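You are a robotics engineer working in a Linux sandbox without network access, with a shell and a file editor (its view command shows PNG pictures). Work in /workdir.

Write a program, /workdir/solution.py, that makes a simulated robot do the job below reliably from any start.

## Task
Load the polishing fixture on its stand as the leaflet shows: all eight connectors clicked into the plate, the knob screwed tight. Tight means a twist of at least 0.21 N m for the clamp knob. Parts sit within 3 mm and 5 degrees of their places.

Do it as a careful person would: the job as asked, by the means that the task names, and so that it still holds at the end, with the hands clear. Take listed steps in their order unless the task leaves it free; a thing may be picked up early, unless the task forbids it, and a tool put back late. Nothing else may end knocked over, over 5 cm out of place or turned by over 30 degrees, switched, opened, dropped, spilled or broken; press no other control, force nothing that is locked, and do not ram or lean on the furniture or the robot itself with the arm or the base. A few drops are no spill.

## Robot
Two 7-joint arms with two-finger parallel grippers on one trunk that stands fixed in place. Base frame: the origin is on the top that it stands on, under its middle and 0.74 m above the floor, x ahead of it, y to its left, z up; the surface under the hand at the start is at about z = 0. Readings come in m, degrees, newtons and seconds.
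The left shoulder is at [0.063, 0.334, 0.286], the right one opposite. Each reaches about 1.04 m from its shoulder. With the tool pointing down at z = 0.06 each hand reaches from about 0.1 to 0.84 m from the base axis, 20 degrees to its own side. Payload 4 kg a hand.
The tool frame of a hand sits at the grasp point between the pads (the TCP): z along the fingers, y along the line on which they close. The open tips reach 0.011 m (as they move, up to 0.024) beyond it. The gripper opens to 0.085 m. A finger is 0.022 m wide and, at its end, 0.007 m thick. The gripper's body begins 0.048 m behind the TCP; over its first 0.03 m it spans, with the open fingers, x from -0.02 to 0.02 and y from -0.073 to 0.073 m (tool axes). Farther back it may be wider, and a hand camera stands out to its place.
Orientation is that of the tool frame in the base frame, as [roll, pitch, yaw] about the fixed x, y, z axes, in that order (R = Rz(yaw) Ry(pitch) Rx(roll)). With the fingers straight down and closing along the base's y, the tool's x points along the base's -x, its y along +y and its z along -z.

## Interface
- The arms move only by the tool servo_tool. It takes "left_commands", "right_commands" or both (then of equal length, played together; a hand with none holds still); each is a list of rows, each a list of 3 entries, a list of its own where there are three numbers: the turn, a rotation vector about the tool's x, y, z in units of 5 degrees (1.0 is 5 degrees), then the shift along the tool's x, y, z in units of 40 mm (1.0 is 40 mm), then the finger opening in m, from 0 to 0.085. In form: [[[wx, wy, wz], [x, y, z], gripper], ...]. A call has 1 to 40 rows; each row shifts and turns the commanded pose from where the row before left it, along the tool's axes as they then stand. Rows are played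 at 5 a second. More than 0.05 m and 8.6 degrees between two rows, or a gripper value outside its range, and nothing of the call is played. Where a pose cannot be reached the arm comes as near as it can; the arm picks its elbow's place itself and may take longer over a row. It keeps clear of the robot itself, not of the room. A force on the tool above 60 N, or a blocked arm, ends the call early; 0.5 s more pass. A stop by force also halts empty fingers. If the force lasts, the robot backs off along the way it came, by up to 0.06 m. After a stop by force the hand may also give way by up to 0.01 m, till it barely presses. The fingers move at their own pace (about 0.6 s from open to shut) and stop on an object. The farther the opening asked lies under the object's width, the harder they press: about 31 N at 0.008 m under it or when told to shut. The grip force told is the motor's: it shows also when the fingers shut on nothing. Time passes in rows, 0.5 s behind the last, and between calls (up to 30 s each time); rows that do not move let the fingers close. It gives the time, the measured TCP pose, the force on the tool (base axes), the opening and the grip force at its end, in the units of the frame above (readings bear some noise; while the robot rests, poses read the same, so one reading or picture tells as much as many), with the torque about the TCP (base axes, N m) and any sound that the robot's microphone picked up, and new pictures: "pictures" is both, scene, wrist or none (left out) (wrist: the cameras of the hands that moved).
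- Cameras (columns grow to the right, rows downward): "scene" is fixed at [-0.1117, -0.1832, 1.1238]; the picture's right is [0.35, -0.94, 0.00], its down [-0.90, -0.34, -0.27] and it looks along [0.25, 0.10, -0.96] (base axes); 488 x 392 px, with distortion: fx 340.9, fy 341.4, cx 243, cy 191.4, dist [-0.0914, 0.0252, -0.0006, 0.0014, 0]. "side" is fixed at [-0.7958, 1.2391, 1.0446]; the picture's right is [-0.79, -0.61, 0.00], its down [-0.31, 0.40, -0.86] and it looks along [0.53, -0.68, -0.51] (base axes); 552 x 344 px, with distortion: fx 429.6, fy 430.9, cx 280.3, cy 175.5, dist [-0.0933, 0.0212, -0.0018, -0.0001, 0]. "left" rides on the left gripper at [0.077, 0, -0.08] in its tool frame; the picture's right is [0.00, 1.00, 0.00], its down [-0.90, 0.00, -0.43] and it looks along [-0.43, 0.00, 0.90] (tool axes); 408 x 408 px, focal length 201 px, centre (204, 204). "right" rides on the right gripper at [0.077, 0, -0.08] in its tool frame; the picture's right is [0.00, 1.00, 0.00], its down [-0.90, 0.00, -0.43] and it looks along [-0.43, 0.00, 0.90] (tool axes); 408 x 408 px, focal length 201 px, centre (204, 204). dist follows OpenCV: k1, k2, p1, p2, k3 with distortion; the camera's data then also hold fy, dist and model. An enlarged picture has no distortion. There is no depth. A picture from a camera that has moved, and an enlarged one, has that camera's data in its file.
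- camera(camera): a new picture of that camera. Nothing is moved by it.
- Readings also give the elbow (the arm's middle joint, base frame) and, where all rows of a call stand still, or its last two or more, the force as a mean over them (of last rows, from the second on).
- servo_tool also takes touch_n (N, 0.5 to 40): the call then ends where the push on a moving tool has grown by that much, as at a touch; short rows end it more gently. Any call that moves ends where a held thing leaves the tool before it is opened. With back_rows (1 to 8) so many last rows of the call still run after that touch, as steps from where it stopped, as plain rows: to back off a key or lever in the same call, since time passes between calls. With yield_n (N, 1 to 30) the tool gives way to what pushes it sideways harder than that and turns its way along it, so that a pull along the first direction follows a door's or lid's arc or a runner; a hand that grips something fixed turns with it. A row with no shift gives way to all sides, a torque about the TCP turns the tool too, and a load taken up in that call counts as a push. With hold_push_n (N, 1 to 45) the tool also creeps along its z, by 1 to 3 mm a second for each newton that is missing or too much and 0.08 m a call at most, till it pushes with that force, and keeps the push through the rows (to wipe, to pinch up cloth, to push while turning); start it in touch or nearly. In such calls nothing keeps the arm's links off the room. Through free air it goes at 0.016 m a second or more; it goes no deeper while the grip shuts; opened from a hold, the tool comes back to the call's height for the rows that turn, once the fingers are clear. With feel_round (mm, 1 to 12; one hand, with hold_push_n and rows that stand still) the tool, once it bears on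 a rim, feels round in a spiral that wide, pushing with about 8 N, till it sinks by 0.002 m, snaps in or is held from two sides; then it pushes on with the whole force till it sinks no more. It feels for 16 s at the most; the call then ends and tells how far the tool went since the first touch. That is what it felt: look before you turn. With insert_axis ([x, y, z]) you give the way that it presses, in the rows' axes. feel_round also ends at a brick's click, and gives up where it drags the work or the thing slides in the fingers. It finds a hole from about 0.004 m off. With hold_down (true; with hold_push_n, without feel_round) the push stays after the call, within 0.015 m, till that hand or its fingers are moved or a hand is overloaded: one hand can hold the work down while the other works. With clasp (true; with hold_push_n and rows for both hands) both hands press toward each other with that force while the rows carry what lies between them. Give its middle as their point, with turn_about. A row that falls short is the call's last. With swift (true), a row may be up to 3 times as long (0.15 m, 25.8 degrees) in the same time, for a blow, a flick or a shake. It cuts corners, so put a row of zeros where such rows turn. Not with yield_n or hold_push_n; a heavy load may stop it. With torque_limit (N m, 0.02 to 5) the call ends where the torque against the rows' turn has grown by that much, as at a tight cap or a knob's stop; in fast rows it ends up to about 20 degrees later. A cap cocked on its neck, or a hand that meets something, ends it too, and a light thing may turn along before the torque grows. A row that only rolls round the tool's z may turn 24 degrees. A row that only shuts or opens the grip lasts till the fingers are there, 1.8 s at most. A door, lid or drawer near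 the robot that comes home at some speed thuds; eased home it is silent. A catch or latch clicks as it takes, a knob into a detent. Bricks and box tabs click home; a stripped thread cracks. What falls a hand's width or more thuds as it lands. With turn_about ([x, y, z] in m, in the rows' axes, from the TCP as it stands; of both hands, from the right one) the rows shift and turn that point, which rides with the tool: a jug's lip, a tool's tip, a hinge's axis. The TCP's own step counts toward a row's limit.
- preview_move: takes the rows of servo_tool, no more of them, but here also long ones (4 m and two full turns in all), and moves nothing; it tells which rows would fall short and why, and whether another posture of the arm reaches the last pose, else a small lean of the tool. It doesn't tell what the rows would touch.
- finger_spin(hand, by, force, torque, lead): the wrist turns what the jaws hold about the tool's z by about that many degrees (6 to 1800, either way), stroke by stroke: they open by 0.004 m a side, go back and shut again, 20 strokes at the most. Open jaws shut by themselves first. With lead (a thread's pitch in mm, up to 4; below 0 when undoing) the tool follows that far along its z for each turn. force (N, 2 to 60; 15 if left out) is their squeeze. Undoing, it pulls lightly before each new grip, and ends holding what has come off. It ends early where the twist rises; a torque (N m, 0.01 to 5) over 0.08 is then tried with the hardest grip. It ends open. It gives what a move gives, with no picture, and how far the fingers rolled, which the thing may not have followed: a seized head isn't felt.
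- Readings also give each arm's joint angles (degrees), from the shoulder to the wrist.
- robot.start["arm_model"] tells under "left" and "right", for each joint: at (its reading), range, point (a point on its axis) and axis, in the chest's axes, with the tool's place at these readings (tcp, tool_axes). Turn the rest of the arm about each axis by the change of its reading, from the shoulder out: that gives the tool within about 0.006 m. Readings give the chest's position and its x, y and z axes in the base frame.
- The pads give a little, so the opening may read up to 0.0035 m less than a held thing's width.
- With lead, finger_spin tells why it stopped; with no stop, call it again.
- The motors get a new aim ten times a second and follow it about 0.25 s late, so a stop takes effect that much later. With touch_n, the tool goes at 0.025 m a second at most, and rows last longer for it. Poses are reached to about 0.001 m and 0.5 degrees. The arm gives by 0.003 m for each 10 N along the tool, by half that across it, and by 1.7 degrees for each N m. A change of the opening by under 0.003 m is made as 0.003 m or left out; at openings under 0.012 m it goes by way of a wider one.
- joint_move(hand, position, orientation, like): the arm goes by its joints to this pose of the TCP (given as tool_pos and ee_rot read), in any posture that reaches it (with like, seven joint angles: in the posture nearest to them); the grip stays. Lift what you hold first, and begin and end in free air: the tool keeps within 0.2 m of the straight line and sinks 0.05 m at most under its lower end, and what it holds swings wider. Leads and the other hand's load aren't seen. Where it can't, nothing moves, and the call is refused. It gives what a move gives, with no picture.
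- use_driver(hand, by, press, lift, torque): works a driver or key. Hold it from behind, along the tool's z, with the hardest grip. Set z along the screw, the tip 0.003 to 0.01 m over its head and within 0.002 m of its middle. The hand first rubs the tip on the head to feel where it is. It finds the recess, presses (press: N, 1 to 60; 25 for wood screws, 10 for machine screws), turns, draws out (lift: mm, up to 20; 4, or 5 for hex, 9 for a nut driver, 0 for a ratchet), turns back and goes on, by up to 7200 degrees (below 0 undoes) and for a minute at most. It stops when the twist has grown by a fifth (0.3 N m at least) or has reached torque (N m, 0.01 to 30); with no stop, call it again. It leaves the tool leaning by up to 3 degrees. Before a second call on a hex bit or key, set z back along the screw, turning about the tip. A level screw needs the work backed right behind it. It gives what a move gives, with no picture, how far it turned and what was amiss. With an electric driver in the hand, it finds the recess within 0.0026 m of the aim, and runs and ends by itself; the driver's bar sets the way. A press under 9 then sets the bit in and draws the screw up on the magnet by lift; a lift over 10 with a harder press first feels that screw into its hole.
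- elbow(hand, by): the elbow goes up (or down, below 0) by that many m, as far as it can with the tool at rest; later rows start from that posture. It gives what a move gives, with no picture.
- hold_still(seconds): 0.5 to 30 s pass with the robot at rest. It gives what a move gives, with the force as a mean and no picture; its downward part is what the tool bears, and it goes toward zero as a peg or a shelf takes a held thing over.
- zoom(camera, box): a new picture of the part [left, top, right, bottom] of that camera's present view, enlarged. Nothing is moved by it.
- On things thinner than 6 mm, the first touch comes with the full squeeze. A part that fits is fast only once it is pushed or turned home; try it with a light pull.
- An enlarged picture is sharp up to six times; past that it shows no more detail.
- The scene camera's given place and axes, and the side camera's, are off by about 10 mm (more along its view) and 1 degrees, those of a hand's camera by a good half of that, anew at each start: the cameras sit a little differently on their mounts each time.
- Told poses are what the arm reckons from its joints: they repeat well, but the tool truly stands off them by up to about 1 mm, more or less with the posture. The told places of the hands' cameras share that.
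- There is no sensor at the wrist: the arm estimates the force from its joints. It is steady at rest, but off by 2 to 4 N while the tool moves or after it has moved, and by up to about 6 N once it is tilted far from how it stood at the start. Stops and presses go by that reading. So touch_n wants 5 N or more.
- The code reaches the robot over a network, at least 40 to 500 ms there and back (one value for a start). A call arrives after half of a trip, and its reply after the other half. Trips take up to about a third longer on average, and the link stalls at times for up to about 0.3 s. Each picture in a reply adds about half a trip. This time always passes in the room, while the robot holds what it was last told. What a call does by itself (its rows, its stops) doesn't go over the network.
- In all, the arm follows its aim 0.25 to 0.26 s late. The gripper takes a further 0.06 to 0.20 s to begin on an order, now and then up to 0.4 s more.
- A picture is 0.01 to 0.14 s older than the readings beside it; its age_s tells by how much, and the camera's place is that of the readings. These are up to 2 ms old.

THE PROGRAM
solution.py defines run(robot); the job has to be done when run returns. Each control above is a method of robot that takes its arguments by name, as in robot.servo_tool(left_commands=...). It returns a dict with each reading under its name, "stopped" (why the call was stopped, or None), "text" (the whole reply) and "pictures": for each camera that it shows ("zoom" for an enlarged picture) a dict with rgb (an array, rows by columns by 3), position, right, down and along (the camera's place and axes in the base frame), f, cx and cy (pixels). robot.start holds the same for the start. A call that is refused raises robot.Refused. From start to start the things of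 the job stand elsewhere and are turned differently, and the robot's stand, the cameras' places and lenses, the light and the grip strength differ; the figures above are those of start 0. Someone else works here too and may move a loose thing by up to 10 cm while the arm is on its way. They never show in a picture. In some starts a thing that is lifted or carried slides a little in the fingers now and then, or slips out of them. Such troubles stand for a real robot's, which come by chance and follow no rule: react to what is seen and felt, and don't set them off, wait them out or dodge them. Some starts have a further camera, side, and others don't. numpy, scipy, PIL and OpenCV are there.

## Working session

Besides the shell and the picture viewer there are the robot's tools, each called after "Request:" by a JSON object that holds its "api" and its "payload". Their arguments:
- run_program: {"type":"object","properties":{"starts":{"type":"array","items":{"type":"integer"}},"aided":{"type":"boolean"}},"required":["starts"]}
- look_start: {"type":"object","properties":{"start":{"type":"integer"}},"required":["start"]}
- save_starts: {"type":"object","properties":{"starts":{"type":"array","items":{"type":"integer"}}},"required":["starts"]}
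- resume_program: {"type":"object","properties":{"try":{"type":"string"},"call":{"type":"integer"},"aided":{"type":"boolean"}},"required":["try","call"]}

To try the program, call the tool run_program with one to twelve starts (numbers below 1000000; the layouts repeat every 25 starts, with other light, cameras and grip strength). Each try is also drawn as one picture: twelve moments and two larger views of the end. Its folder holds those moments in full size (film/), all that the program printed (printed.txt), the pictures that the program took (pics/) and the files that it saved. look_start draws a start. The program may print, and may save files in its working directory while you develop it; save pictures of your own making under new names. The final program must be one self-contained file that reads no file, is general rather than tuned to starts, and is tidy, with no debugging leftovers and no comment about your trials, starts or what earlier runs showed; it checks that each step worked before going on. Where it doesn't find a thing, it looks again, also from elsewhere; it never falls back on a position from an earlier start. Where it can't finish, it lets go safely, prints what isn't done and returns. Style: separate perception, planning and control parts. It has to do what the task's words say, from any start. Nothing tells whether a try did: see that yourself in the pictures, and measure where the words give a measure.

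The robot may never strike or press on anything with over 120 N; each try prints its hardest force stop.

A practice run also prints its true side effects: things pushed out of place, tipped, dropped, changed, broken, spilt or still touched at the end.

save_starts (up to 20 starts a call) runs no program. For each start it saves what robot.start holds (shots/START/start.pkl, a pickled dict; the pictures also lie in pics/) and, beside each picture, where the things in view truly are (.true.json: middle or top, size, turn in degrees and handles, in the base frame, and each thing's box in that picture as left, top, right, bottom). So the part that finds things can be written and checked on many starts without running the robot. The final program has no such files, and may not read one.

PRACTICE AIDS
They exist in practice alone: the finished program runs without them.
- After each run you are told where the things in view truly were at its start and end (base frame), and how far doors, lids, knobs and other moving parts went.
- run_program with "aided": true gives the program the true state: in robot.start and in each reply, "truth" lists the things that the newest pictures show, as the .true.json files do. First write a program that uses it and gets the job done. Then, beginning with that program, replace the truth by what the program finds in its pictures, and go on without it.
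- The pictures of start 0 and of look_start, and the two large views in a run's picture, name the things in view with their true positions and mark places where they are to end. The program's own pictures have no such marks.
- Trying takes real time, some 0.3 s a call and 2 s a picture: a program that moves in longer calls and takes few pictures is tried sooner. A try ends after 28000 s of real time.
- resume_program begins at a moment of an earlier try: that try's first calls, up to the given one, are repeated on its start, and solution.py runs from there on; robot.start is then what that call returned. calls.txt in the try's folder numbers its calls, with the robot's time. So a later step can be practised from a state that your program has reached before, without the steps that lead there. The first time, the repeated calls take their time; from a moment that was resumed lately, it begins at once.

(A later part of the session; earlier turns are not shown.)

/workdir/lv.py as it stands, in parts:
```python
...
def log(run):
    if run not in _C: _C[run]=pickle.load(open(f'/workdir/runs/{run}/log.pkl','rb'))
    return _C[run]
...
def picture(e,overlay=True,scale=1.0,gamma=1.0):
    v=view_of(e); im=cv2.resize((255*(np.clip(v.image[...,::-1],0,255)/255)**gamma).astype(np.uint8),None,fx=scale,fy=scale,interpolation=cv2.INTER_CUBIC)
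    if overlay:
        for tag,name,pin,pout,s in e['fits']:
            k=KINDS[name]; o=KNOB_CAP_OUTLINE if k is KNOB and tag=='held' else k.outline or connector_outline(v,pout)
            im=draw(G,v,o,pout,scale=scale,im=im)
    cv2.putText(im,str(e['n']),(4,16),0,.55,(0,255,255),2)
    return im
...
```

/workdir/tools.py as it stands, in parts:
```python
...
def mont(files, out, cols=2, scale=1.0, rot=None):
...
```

View /workdir/runs/031_start57/film.png

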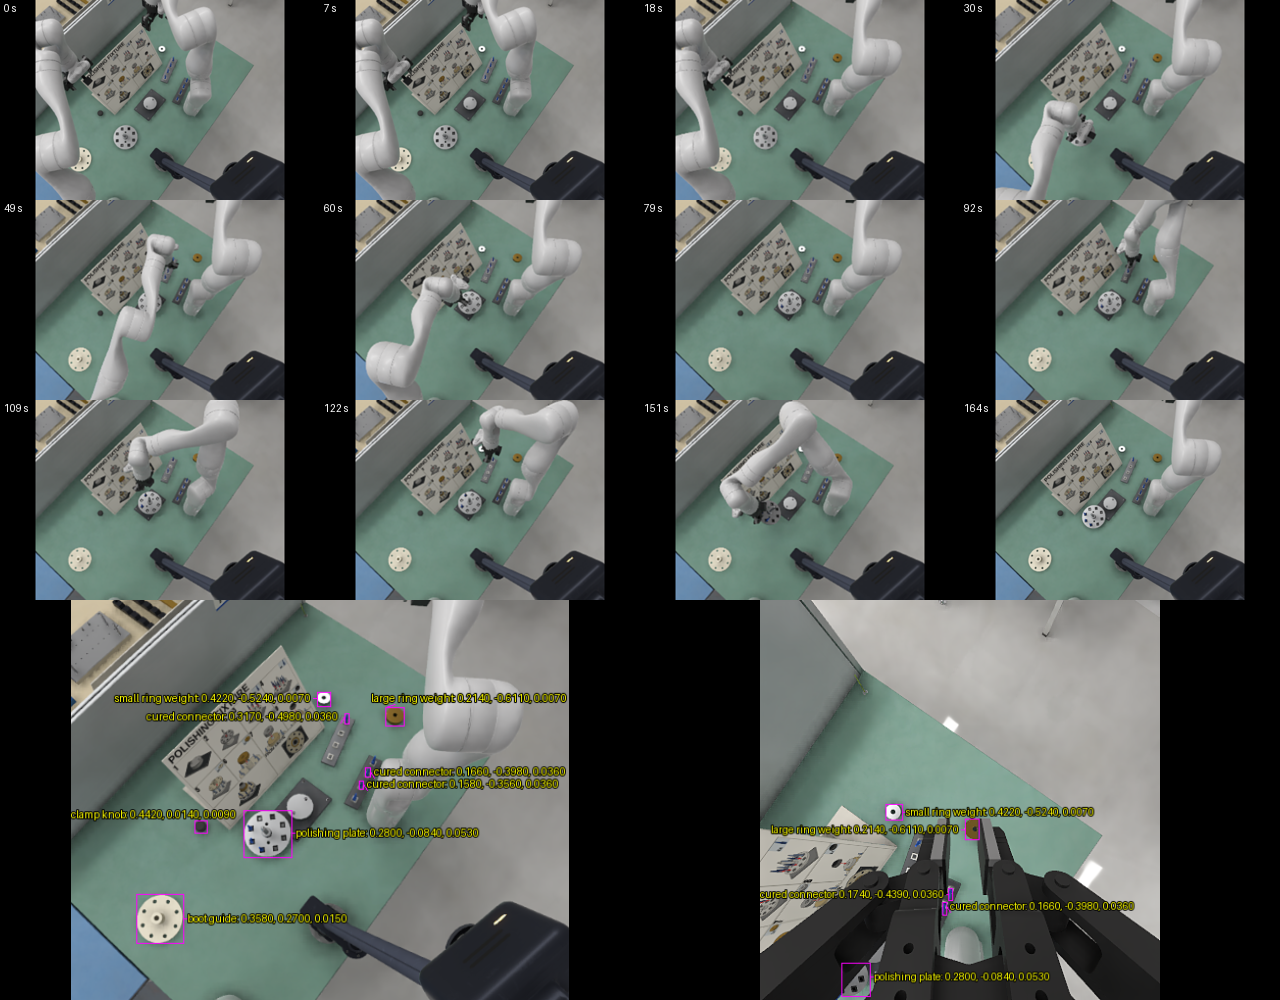

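```bash
cd /workdir; sed -n '107p' runs/031_start57/debug.txt; sed -n '50,86p' runs/031_start57/debug.txt | cut -c1-200; echo; grep -h "feel_round" runs/029_*/debug.txt runs/03[01]_*/debug.txt | wc -l;  grep -h -B1 -A1 "feel_round" runs/029_*/debug.txt runs/031_*/debug.txt | grep -E "g[89]\.[0-9]" | cut -c1-330 | head -60
```

```text
[110 t142]   servo r {'hold_push_n': 9, 'feel_round': 3} [ 300.8 -183.9   78.5] F[1.  0.3 0. ] g9.1 it sank and bears again, or is held from two sides ['the right tool went since the first touch: [0.0027, -0.0031, -0.0043]'] 
[54 t57] PLACE connector left y180 t15 c0 [ 274.38 -155.72   33.49] 
[55 t60]   joint l  [ 273.9 -155.6  187.2] F[-0.4  0.5 -0.5] g8.0 dq2 q[61. 28. -2. 96. -9. 44. 33.]   
[56 t60]   held#35 connector d[-0.03  0.   -0.01] r[ 0. -0. -0.] s0.56/0.32 at [ 274.04 -156.26  145.05]
[56 t60]   fit#35 polishing plate [ 255.28 -199.73   30.37] d[-0.46  0.22  0.37] y89.6 s1.00/1.08
[58 t62]   servo l  [ 273.8 -153.7   99.1] F[-0.9  0.1  0.5] g8.0   
[59 t62]   held#36 connector d[0.21 0.02 0.06] r[-0.02  0.    0.01] s0.62/0.32 at [ 273.91 -154.58   56.95]
[59 t62]   fit#36 polishing plate [ 255.1  -199.7    30.33] d[-0.18  0.03  0.33] y89.6 s1.00/0.98
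[60 t63]   servo l  [ 274.2 -154.1   92.1] F[-1.1  0.5  0.4] g8.0   
[61 t65]   servo l {'touch_n': 8} [ 273.5 -154.4   80.9] F[-1.4  0.7 -2.1] g8.0 TOUCH  
[62 t67]   servo l  [ 273.5 -154.2   80.5] F[-0.5  0.9  9.7] g8.0   
[63 t68]   servo l  [ 273.5 -154.2   80.3] F[-0.1  3.  13.8] g8.0   
[64 t69]   servo l  [ 273.4 -154.1   79.6] F[-0.2  3.6 16.8] g8.0   
[65 t71]   servo l  [ 273.1 -153.9   74.1] F[ 2.7  3.9 30.8] g8.0  ['heard: snap'] 
[66 t72]   servo l  [ 273.5 -154.3   74.2] F[ 0.1  3.6 17. ] g8.0   
[67 t74]   servo l  [ 273.3 -154.1   74.1] F[-0.6  0.8  0.2] g16.7   
[68 t76]   servo l  [ 271.9 -151.7  175.8] F[-1.1  0.4 -0.3] g16.7   
[69 t76] PICK connector right y270 t0 c6 [ 306.21 -458.28    7.66]
[70 t79]   joint l  [528.  279.  326.9] F[-1.7  0.3 -0.2] g16.7 dq1 q[ 3.  9. -1. 96. -4. 56. 17.]   
[71 t83]   joint l  [273.1 632.7 447.3] F[-0.3  0.  -1.1] g16.7 dq3 q[-52. -10.   2.  95.   0.  70.  -0.]   
[72 t85]   joint r  [ 306.3 -458.2  185.9] F[ 2.2 -2.1  1.5] g85.1 dq1 q[-67.   9. -44. 125.   9.  49.  33.]   
[74 t85]   fit#39 connector holder [ 299.92 -437.34   -0.06] d[-0.71  0.69 -0.06] y105.5 s0.89/1.00
[76 t87]   servo r  [ 305.5 -457.4   95.6] F[ 1.7 -0.8  0.9] g17.5   
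[77 t87]   fit#40 connector holder [ 300.03 -437.14   -0.74] d[ 0.11  0.2  -0.74] y105.4 s0.88/1.00
[78 t90]   servo r {'touch_n': 9} [ 305.5 -457.1   48.3] F[2.  0.3 1.6] g17.5   
[79 t92]   servo r  [ 305.6 -457.3   48.5] F[2.  0.3 1.8] g8.7   
[80 t94]   servo r  [ 305.2 -457.   186.7] F[ 2.2 -1.7  0.2] g8.7   
[80 t94] PLACE connector right y270 t0 c5 [ 299.33 -218.34   33.33] 
[81 t98]   joint r  [ 299.2 -218.2  185.5] F[ 1.8 -2.7  1.4] g8.7 dq1 q[-17.   7. -45. 127.   7.  48. -32.]   
[82 t98]   held#41 connector d[-0.28  0.    0.  ] r[-0.07  0.    0.03] s0.60/0.44 at [ 298.97 -218.06  144.26]
[82 t98]   fit#41 polishing plate [ 254.17 -198.85   30.79] d[-0.92  0.84  0.79] y90.1 s0.95/0.72
[84 t100]   servo r  [ 298.3 -217.6   99.3] F[ 1.5 -1.1  1.4] g8.7   
[85 t100]   held#42 connector d[ 0.22 -0.02 -0.  ] r[ 0.03 -0.   -0.01] s0.60/0.45 at [ 298.28 -217.44   58.06]
[85 t100]   fit#42 polishing plate [ 254.4  -199.03   30.58] d[ 0.22 -0.18  0.58] y90.2 s0.91/0.41
[86 t101]   servo r  [ 298.2 -217.8   92.3] F[ 1.6 -0.7  0.3] g8.7   
[87 t103]   servo r {'touch_n': 8} [ 298.6 -217.6   77.7] F[ 0.6 -1.5 -1.7] g8.7 TOUCH  
[88 t104]   servo r  [ 298.2 -217.4   75.9] F[ 4.5 -2.   8.2] g8.7   
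[89 t105]   servo r  [ 298.3 -217.9   74.3] F[ 4.6 -1.9  9. ] g8.7  ['heard: snap'] 

59
[86 t138]   servo r {'touch_n': 8} [224.   94.5  83.9] F[ 1.1 -0.7  0.5] g8.0 TOUCH  
[87 t142]   servo r {'hold_push_n': 9, 'feel_round': 3} [223.8  93.4  79.1] F[1.7 0.5 0.3] g8.0 it sank and bears again, or is held from two sides ['the right tool went since the first touch: [-0.0002, -0.0012, -0.005]'] 
[88 t144]   servo r  [223.6  93.1  78.3] F[ 1.7  0.3 13.1] g8.0   
[56 t68]   servo r {'touch_n': 8} [ 300.6 -119.1   84.7] F[-3.1 -0.3 -1.3] g8.7 TOUCH  
[57 t81]   servo r {'hold_push_n': 9, 'feel_round': 3} [ 297.9 -117.5   78.9] F[-0.4 -1.7 -0.3] g9.2 it sank and bears again, or is held from two sides ['the right tool went since the first touch: [-0.0027, 0.0017, -0.0038]'] 
[58 t83]   servo r  [ 297.7 -117.5   78.8] F[ 0.9 -3.2 14. ] g9.2   
[142 t200]   servo l {'touch_n': 8} [ 274.4 -143.9   82.9] F[-0.5 -0.4  0.8] g8.1 TOUCH  
[143 t211]   servo l {'hold_push_n': 9, 'feel_round': 3} [ 271.4 -143.3   76.9] F[-0.5 -0.7  0.7] g8.1 it sank and bears again, or is held from two sides ['the left tool went since the first touch: [-0.0029, 0.0007, -0.0061]'] 
[144 t213]   servo l  [ 271.4 -142.9   76.7] F[-0.3 -0.1 14.4] g8.1   
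[90 t139]   servo r {'touch_n': 8} [273.6  45.5  83.6] F[ 0.  -0.2  0.6] g8.0 TOUCH  
[91 t153]   servo r {'hold_push_n': 9, 'feel_round': 3} [271.8  46.   74.6] F[1.  0.2 2.8] g8.0 it sank and bears again, or is held from two sides ['the right tool went since the first touch: [-0.002, 0.0009, -0.0048]', 'heard: snap'] 
[248 t413]   servo l {'touch_n': 8} [210.7  17.8  84.3] F[-0.1  1.   1.7] g8.8 TOUCH  
[249 t431]   servo l {'hold_push_n': 9, 'feel_round': 3} [210.3  19.3  76. ] F[ 3.  -0.1 10.5] g8.8  ['the left tool went since the first touch: [-0.0004, 0.0014, -0.0047]'] 
[250 t433]   servo l  [210.   19.1  73.2] F[ 1.2 -1.6 16.8] g8.8  ['heard: snap'] 
[170 t200]   servo r {'touch_n': 8} [235.4  41.9  87.1] F[0.8 0.6 0.3] g8.1 TOUCH  
[171 t203]   servo r {'hold_push_n': 9, 'feel_round': 3} [236.8  43.5  80. ] F[-0.7  1.4  0.6] g8.1 it sank and bears again, or is held from two sides ['the right tool went since the first touch: [0.001, 0.0017, -0.007]'] 
[172 t205]   servo r  [236.8  43.2  77.4] F[-0.4  3.5  6.3] g8.1   
[81 t96]   servo r {'touch_n': 8} [ 300.5 -181.1   84.9] F[-1.9  0.3 -0.3] g8.6 TOUCH  
[82 t104]   servo r {'hold_push_n': 9, 'feel_round': 3} [ 302.  -183.8   79.1] F[-1.6  0.8  2.7] g8.6 it sank and bears again, or is held from two sides ['the right tool went since the first touch: [0.0012, -0.0028, -0.0019]'] 
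[83 t106]   servo r  [ 301.8 -183.9   79. ] F[-0.3  0.9 15.2] g8.6   
[136 t191]   servo r {'touch_n': 8} [299.1 -17.6  83.4] F[-2.2 -0.7 -2.8] g8.8 TOUCH  
[137 t200]   servo r {'hold_push_n': 9, 'feel_round': 3} [298.2 -16.5  74.7] F[-2.1  0.6 -1.1] g8.8 it sank and bears again, or is held from two sides ['the right tool went since the first touch: [-0.0009, 0.0014, -0.0045]', 'heard: snap'] 
[256 t418]   servo l {'touch_n': 8} [210.7  18.9  85.2] F[ 0.4  0.8 -0.7] g8.8 TOUCH  
[257 t430]   servo l {'hold_push_n': 9, 'feel_round': 3} [208.1  18.   78.8] F[-1.3  0.1  0.1] g9.2 it sank and bears again, or is held from two sides ['the left tool went since the first touch: [-0.003, -0.0014, -0.0042]'] 
[258 t432]   servo l  [208.1  18.   78.7] F[-3.   1.9 15.3] g9.2   
[256 t384]   servo l {'touch_n': 8} [ 206.8 -261.3   83. ] F[ 0.6 -1.1  1.3] g9.2 TOUCH  
[257 t401]   servo l {'hold_push_n': 9, 'feel_round': 3} [ 206.1 -260.    76. ] F[-1.2 -2.8  8.8] g8.9  ['the left tool went since the first touch: [-0.0006, 0.0014, -0.0046]'] 
[258 t403]   servo l  [ 205.9 -259.4   73.1] F[-1.6 -5.8 16.5] g8.9  ['heard: snap'] 
[302 t481]   servo l {'touch_n': 8} [ 231.7 -286.9   84.6] F[ 0.7 -0.2  2.1] g8.9 TOUCH  
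[303 t498]   servo l {'hold_push_n': 9, 'feel_round': 3} [ 231.5 -286.3   77.9] F[-4.1 -2.   8.9] g8.9  ['the left tool went since the first touch: [-0.0004, 0.0006, -0.0043]'] 
[304 t501]   servo l  [ 232.4 -285.9   74.7] F[-2.5 -4.1 17.9] g8.9  ['heard: snap'] 
[113 t132]   servo r {'touch_n': 8} [298.3  18.4  84. ] F[1.1 1.8 2.1] g8.7 TOUCH  
[114 t135]   servo r {'hold_push_n': 9, 'feel_round': 3} [298.7  18.8  78.6] F[1.  1.3 3. ] g8.7 it sank and bears again, or is held from two sides ['the right tool went since the first touch: [0.0002, 0.0004, -0.0053]'] 
[115 t136]   servo r  [298.4  18.5  78.1] F[ 2.1  1.2 15.4] g8.7   
[265 t341]   servo l {'touch_n': 8} [236.3 -44.8  83.6] F[-0.4  0.   1. ] g8.1 TOUCH  
[266 t348]   servo l {'hold_push_n': 9, 'feel_round': 3} [236.9 -44.3  73.8] F[-2.2 -0.5 -0.5] g8.1 it sank and bears again, or is held from two sides ['the left tool went since the first touch: [0.0006, 0.0006, -0.0051]', 'heard: snap'] 
[61 t65]   servo l {'touch_n': 8} [ 273.4 -156.3   85.6] F[-0.3  0.3  0.1] g8.0 TOUCH  
[62 t82]   servo l {'hold_push_n': 9, 'feel_round': 3} [ 273.4 -156.3   76.9] F[0.1 2.1 7.7] g8.0  ['the left tool went since the first touch: [0.0, 0.0, -0.0059]'] 
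[63 t84]   servo l  [ 272.9 -156.1   75.3] F[ 2.4  3.2 18.3] g8.0  ['heard: snap'] 
[194 t291]   servo r {'touch_n': 8} [210.1 -17.2  84.6] F[-0.3 -0.3  1.2] g8.9 TOUCH  
[195 t300]   servo r {'hold_push_n': 9, 'feel_round': 3} [213.5 -17.3  78.4] F[1.2 1.3 1.2] g8.9 it sank and bears again, or is held from two sides ['the right tool went since the first touch: [0.0024, 0.0002, -0.0034]'] 
[196 t301]   servo r  [213.4 -17.5  78.3] F[ 0.2  0.9 13. ] g8.9   
[221 t341]   servo l {'touch_n': 8} [211.6  17.7  83.9] F[-0.2 -0.4 -0.1] g8.9 TOUCH  
[222 t359]   servo l {'hold_push_n': 9, 'feel_round': 3} [209.3  16.9  77.3] F[6.  2.1 7.3] g8.9  ['the left tool went since the first touch: [-0.0023, -0.0004, -0.0064]'] 
[223 t360]   servo l  [209.1  17.2  77.1] F[ 2.5  1.7 18.9] g8.9   
[109 t131]   servo r {'touch_n': 8} [ 297.9 -180.1   84.9] F[ 1.9 -1.4  0.6] g8.7 TOUCH  
[110 t142]   servo r {'hold_push_n': 9, 'feel_round': 3} [ 300.8 -183.9   78.5] F[1.  0.3 0. ] g9.1 it sank and bears again, or is held from two sides ['the right tool went since the first touch: [0.0027, -0.0031, -0.0043]'] 
[111 t144]   servo r  [ 301.2 -183.6  186.6] F[ 2.1 -1.4 -4.4] g9.1   
[100 t137]   servo r {'touch_n': 8} [299.   17.5  82.1] F[ 1.1  3.  -0.7] g8.7 TOUCH  
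[101 t148]   servo r {'hold_push_n': 9, 'feel_round': 3} [296.8  17.6  76.8] F[-1.   2.4 -0.1] g8.7 it sank and bears again, or is held from two sides ['the right tool went since the first touch: [-0.0024, -0.0001, -0.0029]'] 
[102 t150]   servo r  [296.7  17.4  76.8] F[-2.1  1.7 13.7] g8.7   
[149 t221]   servo l {'touch_n': 8} [ 234.9 -145.2   83.5] F[-2.3 -0.3  1.2] g8.0 TOUCH  
[150 t226]   servo l {'hold_push_n': 9, 'feel_round': 3} [ 235.5 -143.1   74.4] F[ 0.4 -2.8 -0.9] g8.0 it sank and bears again, or is held from two sides ['the left tool went since the first touch: [0.0006, 0.0021, -0.0093]', 'heard: snap'] 
[176 t257]   servo l {'touch_n': 8} [ 206.1 -225.8   85.6] F[-1.5 -0.5  1.5] g8.0 TOUCH  
[177 t275]   servo l {'hold_push_n': 9, 'feel_round': 3} [ 206.8 -226.4   78.3] F[-0.6  1.9  7.5] g8.0  ['the left tool went since the first touch: [0.0005, -0.0006, -0.0047]'] 
[178 t277]   servo l  [ 206.5 -226.3   74.7] F[-2.2  0.8 15.7] g8.0  ['heard: snap'] 
[56 t84]   servo r {'touch_n': 8} [ 300.9 -117.3   85.5] F[0.9 0.  0.6] g8.8 TOUCH  
[57 t87]   servo r {'hold_push_n': 9, 'feel_round': 3} [ 300.8 -117.5   79.6] F[-0.1 -0.3  0.1] g8.8 it sank and bears again, or is held from two sides ['the right tool went since the first touch: [0.0001, -0.0004, -0.0057]'] 
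[58 t89]   servo r  [ 300.9 -117.4   78.7] F[ 1.6 -1.8 12.5] g8.8   
[206 t331]   servo l {'touch_n': 8} [236.4 -54.7  85.6] F[ 1.3 -0.8  1. ] g8.0 TOUCH  
```

```bash
cd /workdir; grep -n "" runs/031_start52/debug.txt | sed -n '/PICK boot/,$p' | cut -c1-215 | sed 's/it sank and bears again, or is held from two sides/SANK/; s/the \(left\|right\) tool went since the first touch//; s/.hold_push_n.: 9, .feel_round.: 3/FEEL/' | head -72
```

```text
327:[336 t434] PICK boot guide left y285 t-15 c1 [-168.    -96.27    0.14]
328:[337 t437]   joint l  [118.2 -30.7 305.4] F[ 0.5 -1.   0. ] g16.6 dq0 q[  82.   24.   -7.   81.    9.   97. -120.]   
329:[338 t439]   joint l  [-167.9  -96.1  178.5] F[0.9 0.1 1.2] g16.6 dq2 q[ 84.  41. -43.  86.  14.  65. -88.]   
330:[340 t439]   fit#105 boot guide [-168.56  -96.2     0.75] d[-0.56  0.07  0.75] y36.4 s0.93/1.00
331:[342 t441]   servo l  [-168.4  -96.7   95.1] F[ 1.  -0.9  0.1] g44.0   
332:[343 t441]   fit#106 boot guide [-168.52  -96.45    0.64] d[ 0.04 -0.25  0.64] y36.4 s0.95/1.00
333:[344 t445]   servo l {'touch_n': 9} [-168.2  -96.1   33.5] F[ 0.4 -0.3  1.1] g43.7   
334:[345 t446]   servo l  [-168.2  -96.3   33.7] F[ 0.5 -0.5  0.8] g30.0   
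335:[346 t448]   servo l  [-168.9  -96.2  177.9] F[ 0.7 -0.7 -0.8] g30.0   
336:[346 t448] PLACE boot guide left y240 t-15 c0 [ 250.4  -243.66   58.39] 
337:[347 t450]   joint l  [ 140.  -193.2  227.8] F[ 1.6 -1.6 -0.8] g29.6 dq2 q[  58.   30.  -26.   86.    1.   56. -102.]   
338:[348 t452]   joint l  [ 251.  -243.4  178.3] F[ 1.  -0.9  0.1] g29.6 dq1 q[ 56.  50. -19.  58.  -1.  76. -83.]   
339:[349 t452]   held#107 boot guide d[2.24 0.01 1.04] r[-0.13 -0.73 -0.75] s0.50/0.78 at [ 252.51 -243.03  143.66]
340:[349 t452]   fit#107 polishing plate [ 250.49 -243.48   30.56] d[0.09 0.18 0.56] y134.3 s0.84/0.36
341:[349 t452] PRINT Setback: the boot guide has slid in the fingers.
342:[349 t452] PLACE boot guide left y315 t0 c0 [ 250.49 -243.48   58.56] 
343:[350 t452]   held#108 boot guide d[-0.04 -0.02  0.01] r[-0.08 -0.   -0.4 ] s0.51/0.78 at [ 252.47 -243.01  143.66]
344:[350 t452]   fit#108 polishing plate [ 250.52 -243.33   30.29] d[0.03 0.14 0.29] y134.3 s0.87/0.36
345:[352 t454]   servo l  [ 248.5 -243.9  174.3] F[ 1.1 -1.1  0.9] g29.6   
346:[353 t454]   held#109 boot guide d[ 0.    0.05 -0.  ] r[-0.26 -0.   -1.02] s0.47/0.78 at [ 250.57 -243.39  139.69]
347:[353 t454]   fit#109 polishing plate [ 250.14 -243.36   30.63] d[-0.39 -0.03  0.63] y134.3 s0.91/0.36
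348:[354 t455]   servo l  [ 248.1 -243.3  166.5] F[ 1.5 -0.8 -0.1] g29.6   
349:[355 t458]   servo l {'touch_n': 9} [ 248.3 -244.4  124.3] F[ 0.8 -0.3  1.6] g29.6 TOUCH  
350:[356 t476]   servo l {FEEL} [ 248.3 -243.3  123. ] F[-0.2 -4.8  8.6] g29.2  [': [-0.0001, 0.0009, -0.0012]'] 
351:[357 t477]   servo l {'touch_n': 12} [ 248.4 -243.2  122.9] F[ 0.2 -0.9  0.8] g29.2 TOUCH  
352:[358 t478]   servo l  [ 248.5 -243.3  180. ] F[ 2.  -0.4 -1.2] g29.2   
353:[358 t478] PRINT Setback: the boot guide doesn't go down.
354:[358 t478] PLACE boot guide left y315 t0 c0 [ 250.14 -243.36   58.63] 
355:[359 t478]   held#110 boot guide d[-0.13  0.    0.03] r[-0.3   0.   -0.37] s0.30/0.78 at [ 250.47 -243.28  145.39]
356:[359 t478]   fit#110 polishing plate [ 250.25 -243.87   30.77] d[ 0.12 -0.51  0.77] y135.6 s0.86/0.38
357:[361 t479]   servo l  [ 247.8 -244.5  174. ] F[ 1.4 -0.5  0.4] g29.2   
358:[362 t479]   held#111 boot guide d[-0.12 -0.02  0.03] r[-0.29  0.   -0.51] s0.33/0.78 at [ 249.74 -244.26  139.39]
359:[362 t479]   fit#111 polishing plate [ 250.18 -243.62   30.49] d[-0.07  0.25  0.49] y135.6 s0.88/0.38
360:[363 t480]   servo l  [ 248.  -243.4  166.4] F[ 0.6 -1.  -0.9] g29.2   
361:[364 t484]   servo l {'touch_n': 9} [ 248.7 -244.6  122.8] F[ 1.1 -0.3  1.5] g29.2 TOUCH  
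362:[365 t501]   servo l {FEEL} [ 248.1 -243.5  122.7] F[ 3.4 -3.9  5.6] g29.2  [': [-0.0006, 0.0009, -0.0002]'] 
363:[366 t502]   servo l {'touch_n': 12} [ 248.1 -243.1  122.5] F[ 2.1 -1.5  0.3] g29.2 TOUCH  
364:[367 t504]   servo l  [ 246.8 -241.6  179.6] F[ 0.5 -0.2 -1.1] g29.2   
365:[367 t504] PRINT Setback: the boot guide doesn't go down.
366:[367 t504] PLACE boot guide left y315 t0 c0 [ 250.18 -243.62   58.49] 
367:[368 t505]   joint l  [ 248.1 -244.1  179.3] F[-0.4 -0.3 -0.3] g29.2 dq1 q[ 57.  50. -19.  58.   1.  76. -83.]   
368:[369 t505]   held#112 boot guide d[-0.14  0.08  0.03] r[-0.48  0.   -0.33] s0.31/0.78 at [ 250.07 -243.82  144.69]
369:[369 t505]   fit#112 polishing plate [ 250.57 -243.51   30.58] d[0.38 0.11 0.58] y135.0 s0.91/0.38
370:[371 t506]   servo l  [ 248.1 -244.1  174.4] F[ 0.4 -0.7 -0.3] g29.2   
371:[372 t506]   held#113 boot guide d[-0.15  0.07  0.04] r[-0.47  0.   -0.26] s0.32/0.78 at [ 250.06 -243.83  139.79]
372:[372 t506]   fit#113 polishing plate [ 250.3  -243.51   30.7 ] d[-0.27  0.01  0.7 ] y135.0 s0.88/0.37
373:[373 t507]   servo l  [ 248.  -243.8  167.1] F[ 0.8 -0.4  0.5] g29.2   
374:[374 t510]   servo l {'touch_n': 9} [ 249.  -244.1  122.3] F[ 0.5 -0.9  1.5] g29.2 TOUCH  
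375:[375 t528]   servo l {FEEL} [ 249.8 -244.5  122.1] F[-2.6  3.6 10.5] g29.2  [': [0.0013, -0.0001, -0.0003]'] 
376:[376 t529]   servo l {'touch_n': 12} [ 249.8 -244.7  122. ] F[ 0.8 -0.1  0.3] g29.2 TOUCH  
377:[377 t530]   servo l  [ 249.8 -244.7  180.1] F[ 0.7 -0.6 -0.1] g29.2   
378:[377 t530] PRINT Setback: the boot guide doesn't go down.
379:[377 t530] PLACE boot guide left y315 t0 c0 [ 250.3  -243.51   58.7 ] 
380:[378 t530]   held#114 boot guide d[-0.2   0.2   0.05] r[-0.75  0.   -0.19] s0.31/0.78 at [ 251.65 -244.72  145.49]
381:[378 t530]   fit#114 polishing plate [ 251.19 -244.11   30.51] d[ 0.89 -0.6   0.51] y135.1 s0.85/0.38
382:[380 t531]   servo l  [ 249.6 -245.1  173.7] F[ 0.5 -0.6 -0.1] g29.2   
383:[381 t531]   held#115 boot guide d[-0.17  0.15  0.04] r[-0.96  0.   -0.84] s0.30/0.80 at [ 251.57 -244.95  139.09]
384:[381 t531]   fit#115 polishing plate [ 251.44 -244.21   30.63] d[ 0.25 -0.1   0.63] y135.1 s0.88/0.36
385:[382 t532]   servo l  [ 248.8 -244.9  167. ] F[0.8 0.  0.5] g29.2   
386:[383 t536]   servo l {'touch_n': 9} [ 249.6 -244.7  122.1] F[1.  1.1 1.3] g29.2 TOUCH  
387:[384 t553]   servo l {FEEL} [ 248.7 -242.5  122.1] F[-1.6 -7.3  6.6] g29.2  [': [-0.001, 0.0026, 0.0002]'] 
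388:[385 t554]   servo l {'touch_n': 12} [ 248.5 -243.2  121.8] F[-0.1 -1.1  0.8] g29.2 TOUCH  
389:[386 t556]   servo l  [ 248.7 -243.4  179.6] F[ 1.2 -2.1 -0.7] g29.2   
390:[386 t556] PRINT Setback: the boot guide doesn't go down.
391:[386 t556] PLACE boot guide left y315 t0 c0 [ 251.44 -244.21   58.63] 
392:[387 t556]   joint l  [ 249.5 -244.3  179.1] F[ 1.1 -2.   0.1] g29.2 dq1 q[ 57.  50. -19.  57.   1.  77. -83.]   
393:[388 t556]   held#116 boot guide d[-0.14  0.11  0.04] r[-0.81 -0.    0.04] s0.27/0.78 at [ 251.51 -243.94  144.5 ]
394:[388 t556]   fit#116 polishing plate [ 250.73 -243.19   30.46] d[-0.71  1.02  0.46] y135.0 s0.86/0.37
395:[390 t558]   servo l  [ 248.4 -243.7  173.9] F[ 0.3 -1.6  0.7] g29.2   
396:[391 t558]   held#117 boot guide d[-0.12  0.14  0.03] r[-0.74 -0.   -0.18] s0.25/0.78 at [ 250.38 -243.37  139.29]
397:[391 t558]   fit#117 polishing plate [ 250.51 -243.25   30.39] d[-0.22 -0.06  0.39] y135.0 s0.87/0.36
398:[392 t559]   servo l  [ 248.2 -243.8  166.5] F[ 0.2 -0.6 -0.4] g29.2   
```

```bash
cd /workdir; for s in 63 64 68; do echo == $s; grep -B12 -A13 "doesn't go down" runs/031_start$s/debug.txt | cut -c1-190 | sed 's/it sank and bears again, or is held from two sides/SANK/; s/the \(left\|right\) tool went since the first touch//; s/.hold_push_n.: 9, .feel_round.: 3/FEEL/' | grep -v "joint "; done
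```

```text
== 63
[256 t387] PLACE boot guide left y315 t0 c1 [205.12  99.91  58.98] 
[258 t392]   held#93 boot guide d[-0.69  0.06  0.  ] r[ 0.24  0.   -0.07] s0.69/0.66 at [204.74  99.41 144.4 ]
[258 t392]   fit#93 polishing plate [206.2   98.67  30.03] d[ 1.08 -1.24  0.03] y89.7 s0.95/0.10
[260 t393]   servo l  [205.7 100.4 172.8] F[0.3 0.6 0.3] g28.8   
[261 t393]   held#94 boot guide d[ 0.01 -0.01 -0.  ] r[ 0.02 -0.    0.01] s0.72/0.66 at [205.4   99.89 140.4 ]
[261 t393]   fit#94 polishing plate [206.39  99.03  30.04] d[ 1.27 -0.89  0.04] y90.4 s0.95/0.10
[262 t395]   servo l  [205.7 100.1 165. ] F[ 0.5  0.4 -0.5] g28.8   
[263 t398]   servo l {'touch_n': 9} [206.   99.9 119.3] F[1.5 1.2 2.2] g28.8 TOUCH  
[264 t406]   servo l {FEEL} [206.7 100.5 118.9] F[-0.1 -1.8  0.8] g28.8 SANK ['the left tool went since the first t
[265 t407]   servo l {'touch_n': 12} [206.6 100.5 118.8] F[ 0.4 -0.9  0.7] g28.8 TOUCH  
[266 t408]   servo l  [206.9 101.9 178.1] F[ 1.  -0.8 -1.9] g28.8   
[266 t408] PRINT Setback: the boot guide doesn't go down.
[266 t408] PLACE boot guide left y225 t0 c1 [205.12  99.91  58.98] 
[267 t408]   held#95 boot guide d[-0.44  0.    0.  ] r[-0.19  0.   -0.66] s0.47/0.67 at [206.33 100.96 145.71]
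[267 t408]   fit#95 polishing plate [206.13 100.44  30.04] d[1.01 0.53 0.04] y89.5 s0.95/0.10
[269 t410]   servo l  [206.  100.9 172.4] F[ 1.   0.2 -1. ] g28.8   
[270 t410]   held#96 boot guide d[ 0.03 -0.07 -0.  ] r[-0.09  0.   -0.01] s0.47/0.67 at [205.4  100.27 140.  ]
[270 t410]   fit#96 polishing plate [206.17  99.61  30.03] d[ 1.05 -0.31  0.03] y90.0 s0.95/0.10
[271 t412]   servo l  [206.3 101.2 165.3] F[ 0.9 -0.2  0.1] g28.8   
[272 t415]   servo l {'touch_n': 9} [206.4 100.9 119. ] F[0.5 0.6 1.7] g28.8 TOUCH  
[273 t432]   servo l {FEEL} [206.   99.8  91.6] F[ 0.5  0.5 -0.3] g28.8 SANK ['the left tool went since the first t
[274 t434]   servo l {'touch_n': 12} [206.2  99.7  91.5] F[ 0.3  1.2 -0.2] g28.8 TOUCH  
[275 t435]   servo l  [206.2  99.7  91.5] F[-0.1  1.  -0.7] g44.4   
[276 t437]   servo l  [205.3  99.7 177.8] F[ 1.7 -0.3 -1. ] g44.4   
[277 t437]   fit#97 boot guide [205.32  98.22  59.67] d[ 0.2  -1.69  1.67] y90.6 s0.90/0.98
== 64
[288 t471]   held#87 boot guide d[ 0.07 -0.01  0.  ] r[ 0.22 -0.   -0.03] s0.81/0.73 at [ 249.94 -244.05  145.16]
[288 t471]   fit#87 polishing plate [ 251.16 -244.26   30.09] d[0.26 0.04 0.09] y136.1 s1.00/0.10
[290 t473]   servo l  [ 250.5 -244.9  172.2] F[ 0.3  0.  -0.4] g28.8   
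[291 t473]   held#88 boot guide d[-0.01  0.   -0.  ] r[-0.11 -0.    0.02] s0.83/0.72 at [ 250.32 -244.69  140.06]
[291 t473]   fit#88 polishing plate [ 250.95 -244.6    30.05] d[ 0.05 -0.3   0.05] y136.2 s1.00/0.09
[292 t475]   servo l  [ 251.6 -244.1  165. ] F[-0.3 -1.4  0.7] g28.8   
[293 t479]   servo l {'touch_n': 9} [ 251.6 -244.9  119.6] F[-0.8 -1.3 -0.3] g28.8 TOUCH  
[294 t492]   servo l {FEEL} [ 251.5 -245.   119.3] F[-1.1  1.8 -1.3] g28.8 SANK ['the left tool went since the firs
[295 t493]   servo l {'touch_n': 12} [ 251.5 -245.   119.2] F[-0.8  1.2 -0.5] g28.8 TOUCH  
[296 t495]   servo l  [ 251.8 -245.2  177.1] F[-1.1 -0.8 -1.6] g28.8   
[296 t495] PRINT Setback: the boot guide doesn't go down.
[296 t495] PLACE boot guide left y270 t0 c0 [ 250.9  -244.3    58.74] 
[298 t496]   held#89 boot guide d[ 0.28  0.03 -0.  ] r[-0.11  0.    0.21] s0.39/0.72 at [ 250.02 -244.44  145.66]
[298 t496]   fit#89 polishing plate [ 251.02 -244.46   30.08] d[ 0.12 -0.16  0.08] y135.5 s0.95/0.10
[300 t498]   servo l  [ 251.5 -244.2  171.3] F[ 0.  -0.7  0. ] g28.8   
[301 t498]   held#90 boot guide d[ 0.05 -0.08 -0.  ] r[-0.15  0.   -0.05] s0.42/0.72 at [ 251.45 -244.33  139.16]
[301 t498]   fit#90 polishing plate [ 251.59 -244.68   30.11] d[ 0.69 -0.38  0.11] y135.4 s1.00/0.10
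[302 t499]   servo l  [ 251.5 -244.6  164.5] F[ 0.  -1.  -0.2] g28.8   
[303 t503]   servo l {'touch_n': 9} [ 251.2 -244.6  118.2] F[ 0.  -1.   0.5] g28.8 TOUCH  
[304 t513]   servo l {FEEL} [ 249.7 -243.2   91.7] F[ 2.2 -1.2  0.4] g28.8 SANK ['the left tool went since the firs
[305 t515]   servo l {'touch_n': 12} [ 249.8 -243.2   91.6] F[ 2.2 -0.2  7.3] g28.8   
[306 t517]   servo l  [ 249.9 -243.1   91.5] F[ 1.   0.1 -0.1] g44.4   
[307 t519]   servo l  [ 249.7 -242.2  172.1] F[ 0.3 -0.6 -1.6] g44.4   
== 68
[267 t444]   held#81 boot guide d[ 0.47 -0.02 -0.  ] r[-0.03 -0.   -0.01] s0.98/0.75 at [ 253.96 -100.86  145.87]
[267 t444]   fit#81 polishing plate [ 254.35 -100.84   30.37] d[-0.46 -0.52  0.37] y90.2 s0.93/0.21
[269 t447]   servo l  [ 254.4 -100.7  170.5] F[ 0.7  0.1 -0.3] g28.8   
[270 t447]   held#82 boot guide d[ 0.02 -0.02  0.  ] r[-0.04 -0.   -0.01] s0.97/0.75 at [ 254.79 -100.65  139.37]
[270 t447]   fit#82 polishing plate [ 255.06 -100.29   30.3 ] d[0.71 0.54 0.3 ] y90.3 s0.90/0.19
[271 t448]   servo l  [ 255.6 -100.1  163.6] F[ 1.5  0.7 -2. ] g28.8   
[272 t452]   servo l {'touch_n': 9} [ 254.8 -100.2  119.2] F[-0.4  0.5 -1.4] g28.8 TOUCH  
[273 t470]   servo l {FEEL} [256.  -99.9 117.5] F[-8.6  3.4  7.5] g28.8  [': [0.0009, 0.0006, -0.0003]'] 
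[274 t471]   servo l {'touch_n': 12} [255.7 -99.8 117.5] F[-0.9 -0.4 -0.3] g28.8 TOUCH  
[275 t473]   servo l  [255.5 -99.8 175.8] F[ 1.  -1.1 -1.2] g28.8   
[275 t473] PRINT Setback: the boot guide doesn't go down.
[275 t473] PLACE boot guide left y180 t0 c0 [ 255.06 -100.29   58.3 ] 
[276 t473]   held#83 boot guide d[-0.68 -0.16 -0.26] r[ 0.74 -2.87 -0.05] s1.00/0.75 at [255.28 -99.19 144.94]
[276 t473]   fit#83 polishing plate [255.57 -99.51  30.4 ] d[0.51 0.78 0.4 ] y90.1 s0.91/0.20
[276 t473] PRINT Setback: the boot guide has slid in the fingers.
[276 t473] PLACE boot guide left y180 t0 c0 [255.57 -99.51  58.4 ] 
[278 t475]   held#84 boot guide d[0.01 0.05 0.  ] r[-0.01 -0.    0.01] s0.98/0.75 at [255.08 -99.44 144.55]
[278 t475]   fit#84 polishing plate [255.56 -99.29  30.06] d[-0.01  0.22  0.06] y90.0 s1.00/0.14
[280 t477]   servo l  [254.5 -98.5 170.3] F[ 1.4 -1.2 -1.4] g28.8   
[281 t477]   held#85 boot guide d[-0.01 -0.01 -0.  ] r[-0.01  0.   -0.01] s0.99/0.75 at [255.67 -98.93 139.45]
[281 t477]   fit#85 polishing plate [255.69 -99.37  30.08] d[ 0.14 -0.08  0.08] y90.0 s1.00/0.12
[282 t479]   servo l  [254.2 -98.4 162.9] F[ 1.3  0.9 -1.6] g28.8   
[283 t484]   servo l {'touch_n': 9} [254.9 -99.6  90. ] F[ 0.6 -0.2 -0.5] g28.8 TOUCH  
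```

```bash
cd /workdir; grep -c "guide doesn't go down" runs/02[4-9]_*/printed.txt | grep -v ":0"; for d in runs/029_* runs/031_*; do echo $d $(sed -n '/PICK boot/,/PICK large/p' $d/debug.txt | grep -E "PICK boot|held#|FEEL|feel_round|touch_n" | sed -E 's/.*PICK boot guide (\w)\w+ (y\S+) (t\S+).*/|\1 \3/; s/.*held#.* s([0-9.]+)\/.*/\1/; s/.*feel_round.*/FEEL/; s/.*touch_n.: [0-9]+\} \[ *\S+ +\S+ +([0-9]+).*/z\1/' | head -16); done; cat lv.py | head -40
```

```text
runs/029_start34/printed.txt:1
runs/029_start17 |l t0 z31 0.83 0.83 z90
runs/029_start18 |l t0 z32 0.88 0.91 z91
runs/029_start19 |r t15 z33 0.85 0.85 z93
runs/029_start27 |l t-15 z33 0.83 0.83 z92
runs/029_start28 |l t-15 z34 0.84 0.84 z93
runs/029_start30
runs/029_start31 |r t15 z33 0.65 0.63 z91
runs/029_start32 |l t0 |l t0 z33 0.95 0.95 z92
runs/029_start34 |r t0 z32 0.93 0.93 z119 FEEL z117 0.58 0.58 z119 FEEL z91
runs/029_start39 |l t0 z32 0.86 0.83 z92
runs/029_start41 |r t0 z32 0.71 0.72 z92
runs/029_start50 |l t15 z34 0.96 0.97 z92
runs/031_start51 |l t0 z32 0.95 0.96 0.98 z93
runs/031_start52 |l t-15 z33 0.50 0.51 0.47 z124 FEEL z122 0.30 0.33 z122 FEEL z122 0.31 0.32 z122
runs/031_start55 |l t-15 z33 0.77 0.81 z92
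runs/031_start56 |l t-15 z33 0.81 0.82 z92
runs/031_start57
runs/031_start59 |r t0 z31 0.93 0.95 z91
runs/031_start60 |l t0 z32 0.57 0.53 z91
runs/031_start63 |l t0 z33 0.69 0.72 z119 FEEL z118 0.47 0.47 z119 FEEL z91
runs/031_start64 |l t0 z33 0.81 0.83 z119 FEEL z119 0.39 0.42 z118 FEEL z91
runs/031_start66 |r t0 z32 0.98 0.98 z91
runs/031_start68 |l t0 z31 |l t0 |l t0 z31 0.98 0.97 z119 FEEL z117 1.00 0.98 0.99 z90
runs/031_start69 |r t15 z32 0.89 0.87 z91
# view logged pictures: python3 lv.py run n n n ... [-c cols] [-s scale] [-n (no overlay)]
from dev import *
G=globals(); load('a','b','c','d','d2','e','f','g')
CAMERA_MOUNT = frame((0.077, 0.0, -0.0796), np.array([[0, -0.90254, -0.43061], [1, 0, 0], [0, -0.43061, 0.90254]]))
KINDS={k.name:k for k in (STAND,HOLDER,PLATE,GUIDE,LARGE_RING,SMALL_RING,KNOB,CONNECTOR,LEAFLET)}
_C={}
def log(run):
    if run not in _C: _C[run]=pickle.load(open(f'/workdir/runs/{run}/log.pkl','rb'))
    return _C[run]
def view_of(e):
    pic=dict(e['pic'],rgb=cv2.imdecode(np.frombuffer(e['jpg'],np.uint8),1)[...,::-1])
    if 'pose' in e: return View(pic,e['pose'],e['tool'],e['gap'])
    if e['mount'] is None: return View(pic,e['drift']@told_pose(pic))
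    T=told_pose(pic)@inverse(CAMERA_MOUNT); return View(pic,T@e['mount'],T,e['gap'])
def picture(e,overlay=True,scale=1.0,gamma=1.0):
    v=view_of(e); im=cv2.resize((255*(np.clip(v.image[...,::-1],0,255)/255)**gamma).astype(np.uint8),None,fx=scale,fy=scale,interpolation=cv2.INTER_CUBIC)
    if overlay:
        for tag,name,pin,pout,s in e['fits']:
            k=KINDS[name]; o=KNOB_CAP_OUTLINE if k is KNOB and tag=='held' else k.outline or connector_outline(v,pout)
            im=draw(G,v,o,pout,scale=scale,im=im)
    cv2.putText(im,str(e['n']),(4,16),0,.55,(0,255,255),2)
    return im
if __name__=='__main__':
    a=sys.argv[1:]; opt=lambda k,d:(float(a.pop(a.index(k)+1)),a.remove(k))[0] if k in a else d
    c=int(opt('-c',3)); s=opt('-s',1.0); gm=opt('-g',1.0); ov='-n' not in a; a=[x for x in a if x!='-n']
    L=log(a[0]); mont([picture(L[int(n)-1],ov,s,gm) for n in a[1:]],'v/a.png',c,1)
```

```bash
cd /workdir; python3 lv.py 031_start52 106 107 109 111 -c 2
```

```text
(no output)
```

View /workdir/v/a.png

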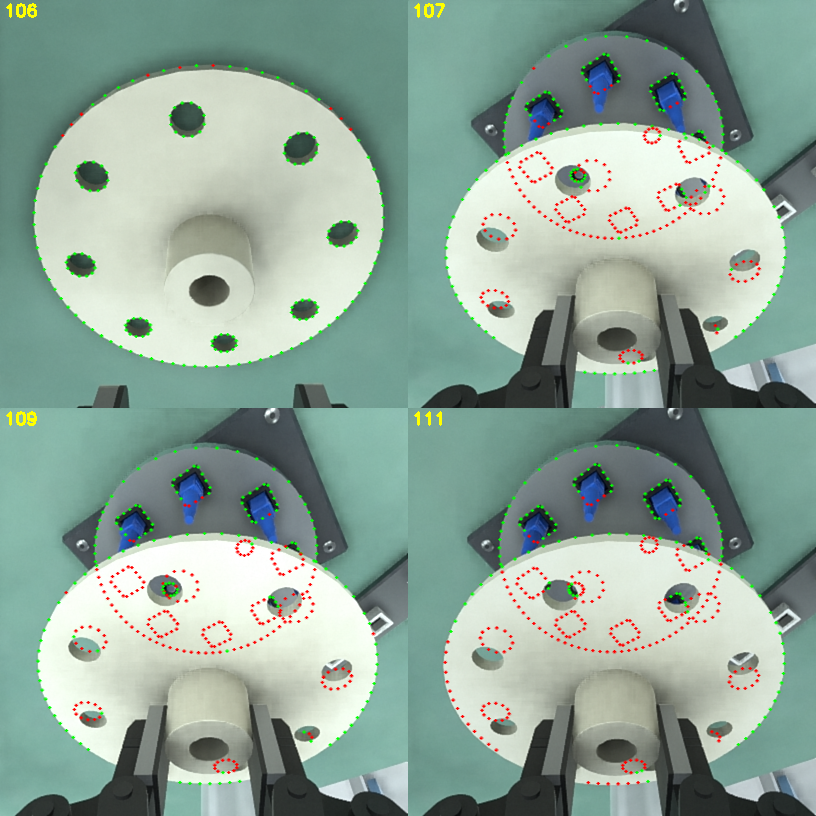

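```bash
cd /workdir; python3 - <<'E'
from lv import *
ims=[picture(log(r)[n-1],True,1.15) for r,n in (('031_start68',82),('031_start68',83),('031_start64',88),('031_start64',89),('031_start63',94),('031_start63',95))]
mont(ims,'v/a.png',2,1)
E
```

```text
(no output)
```

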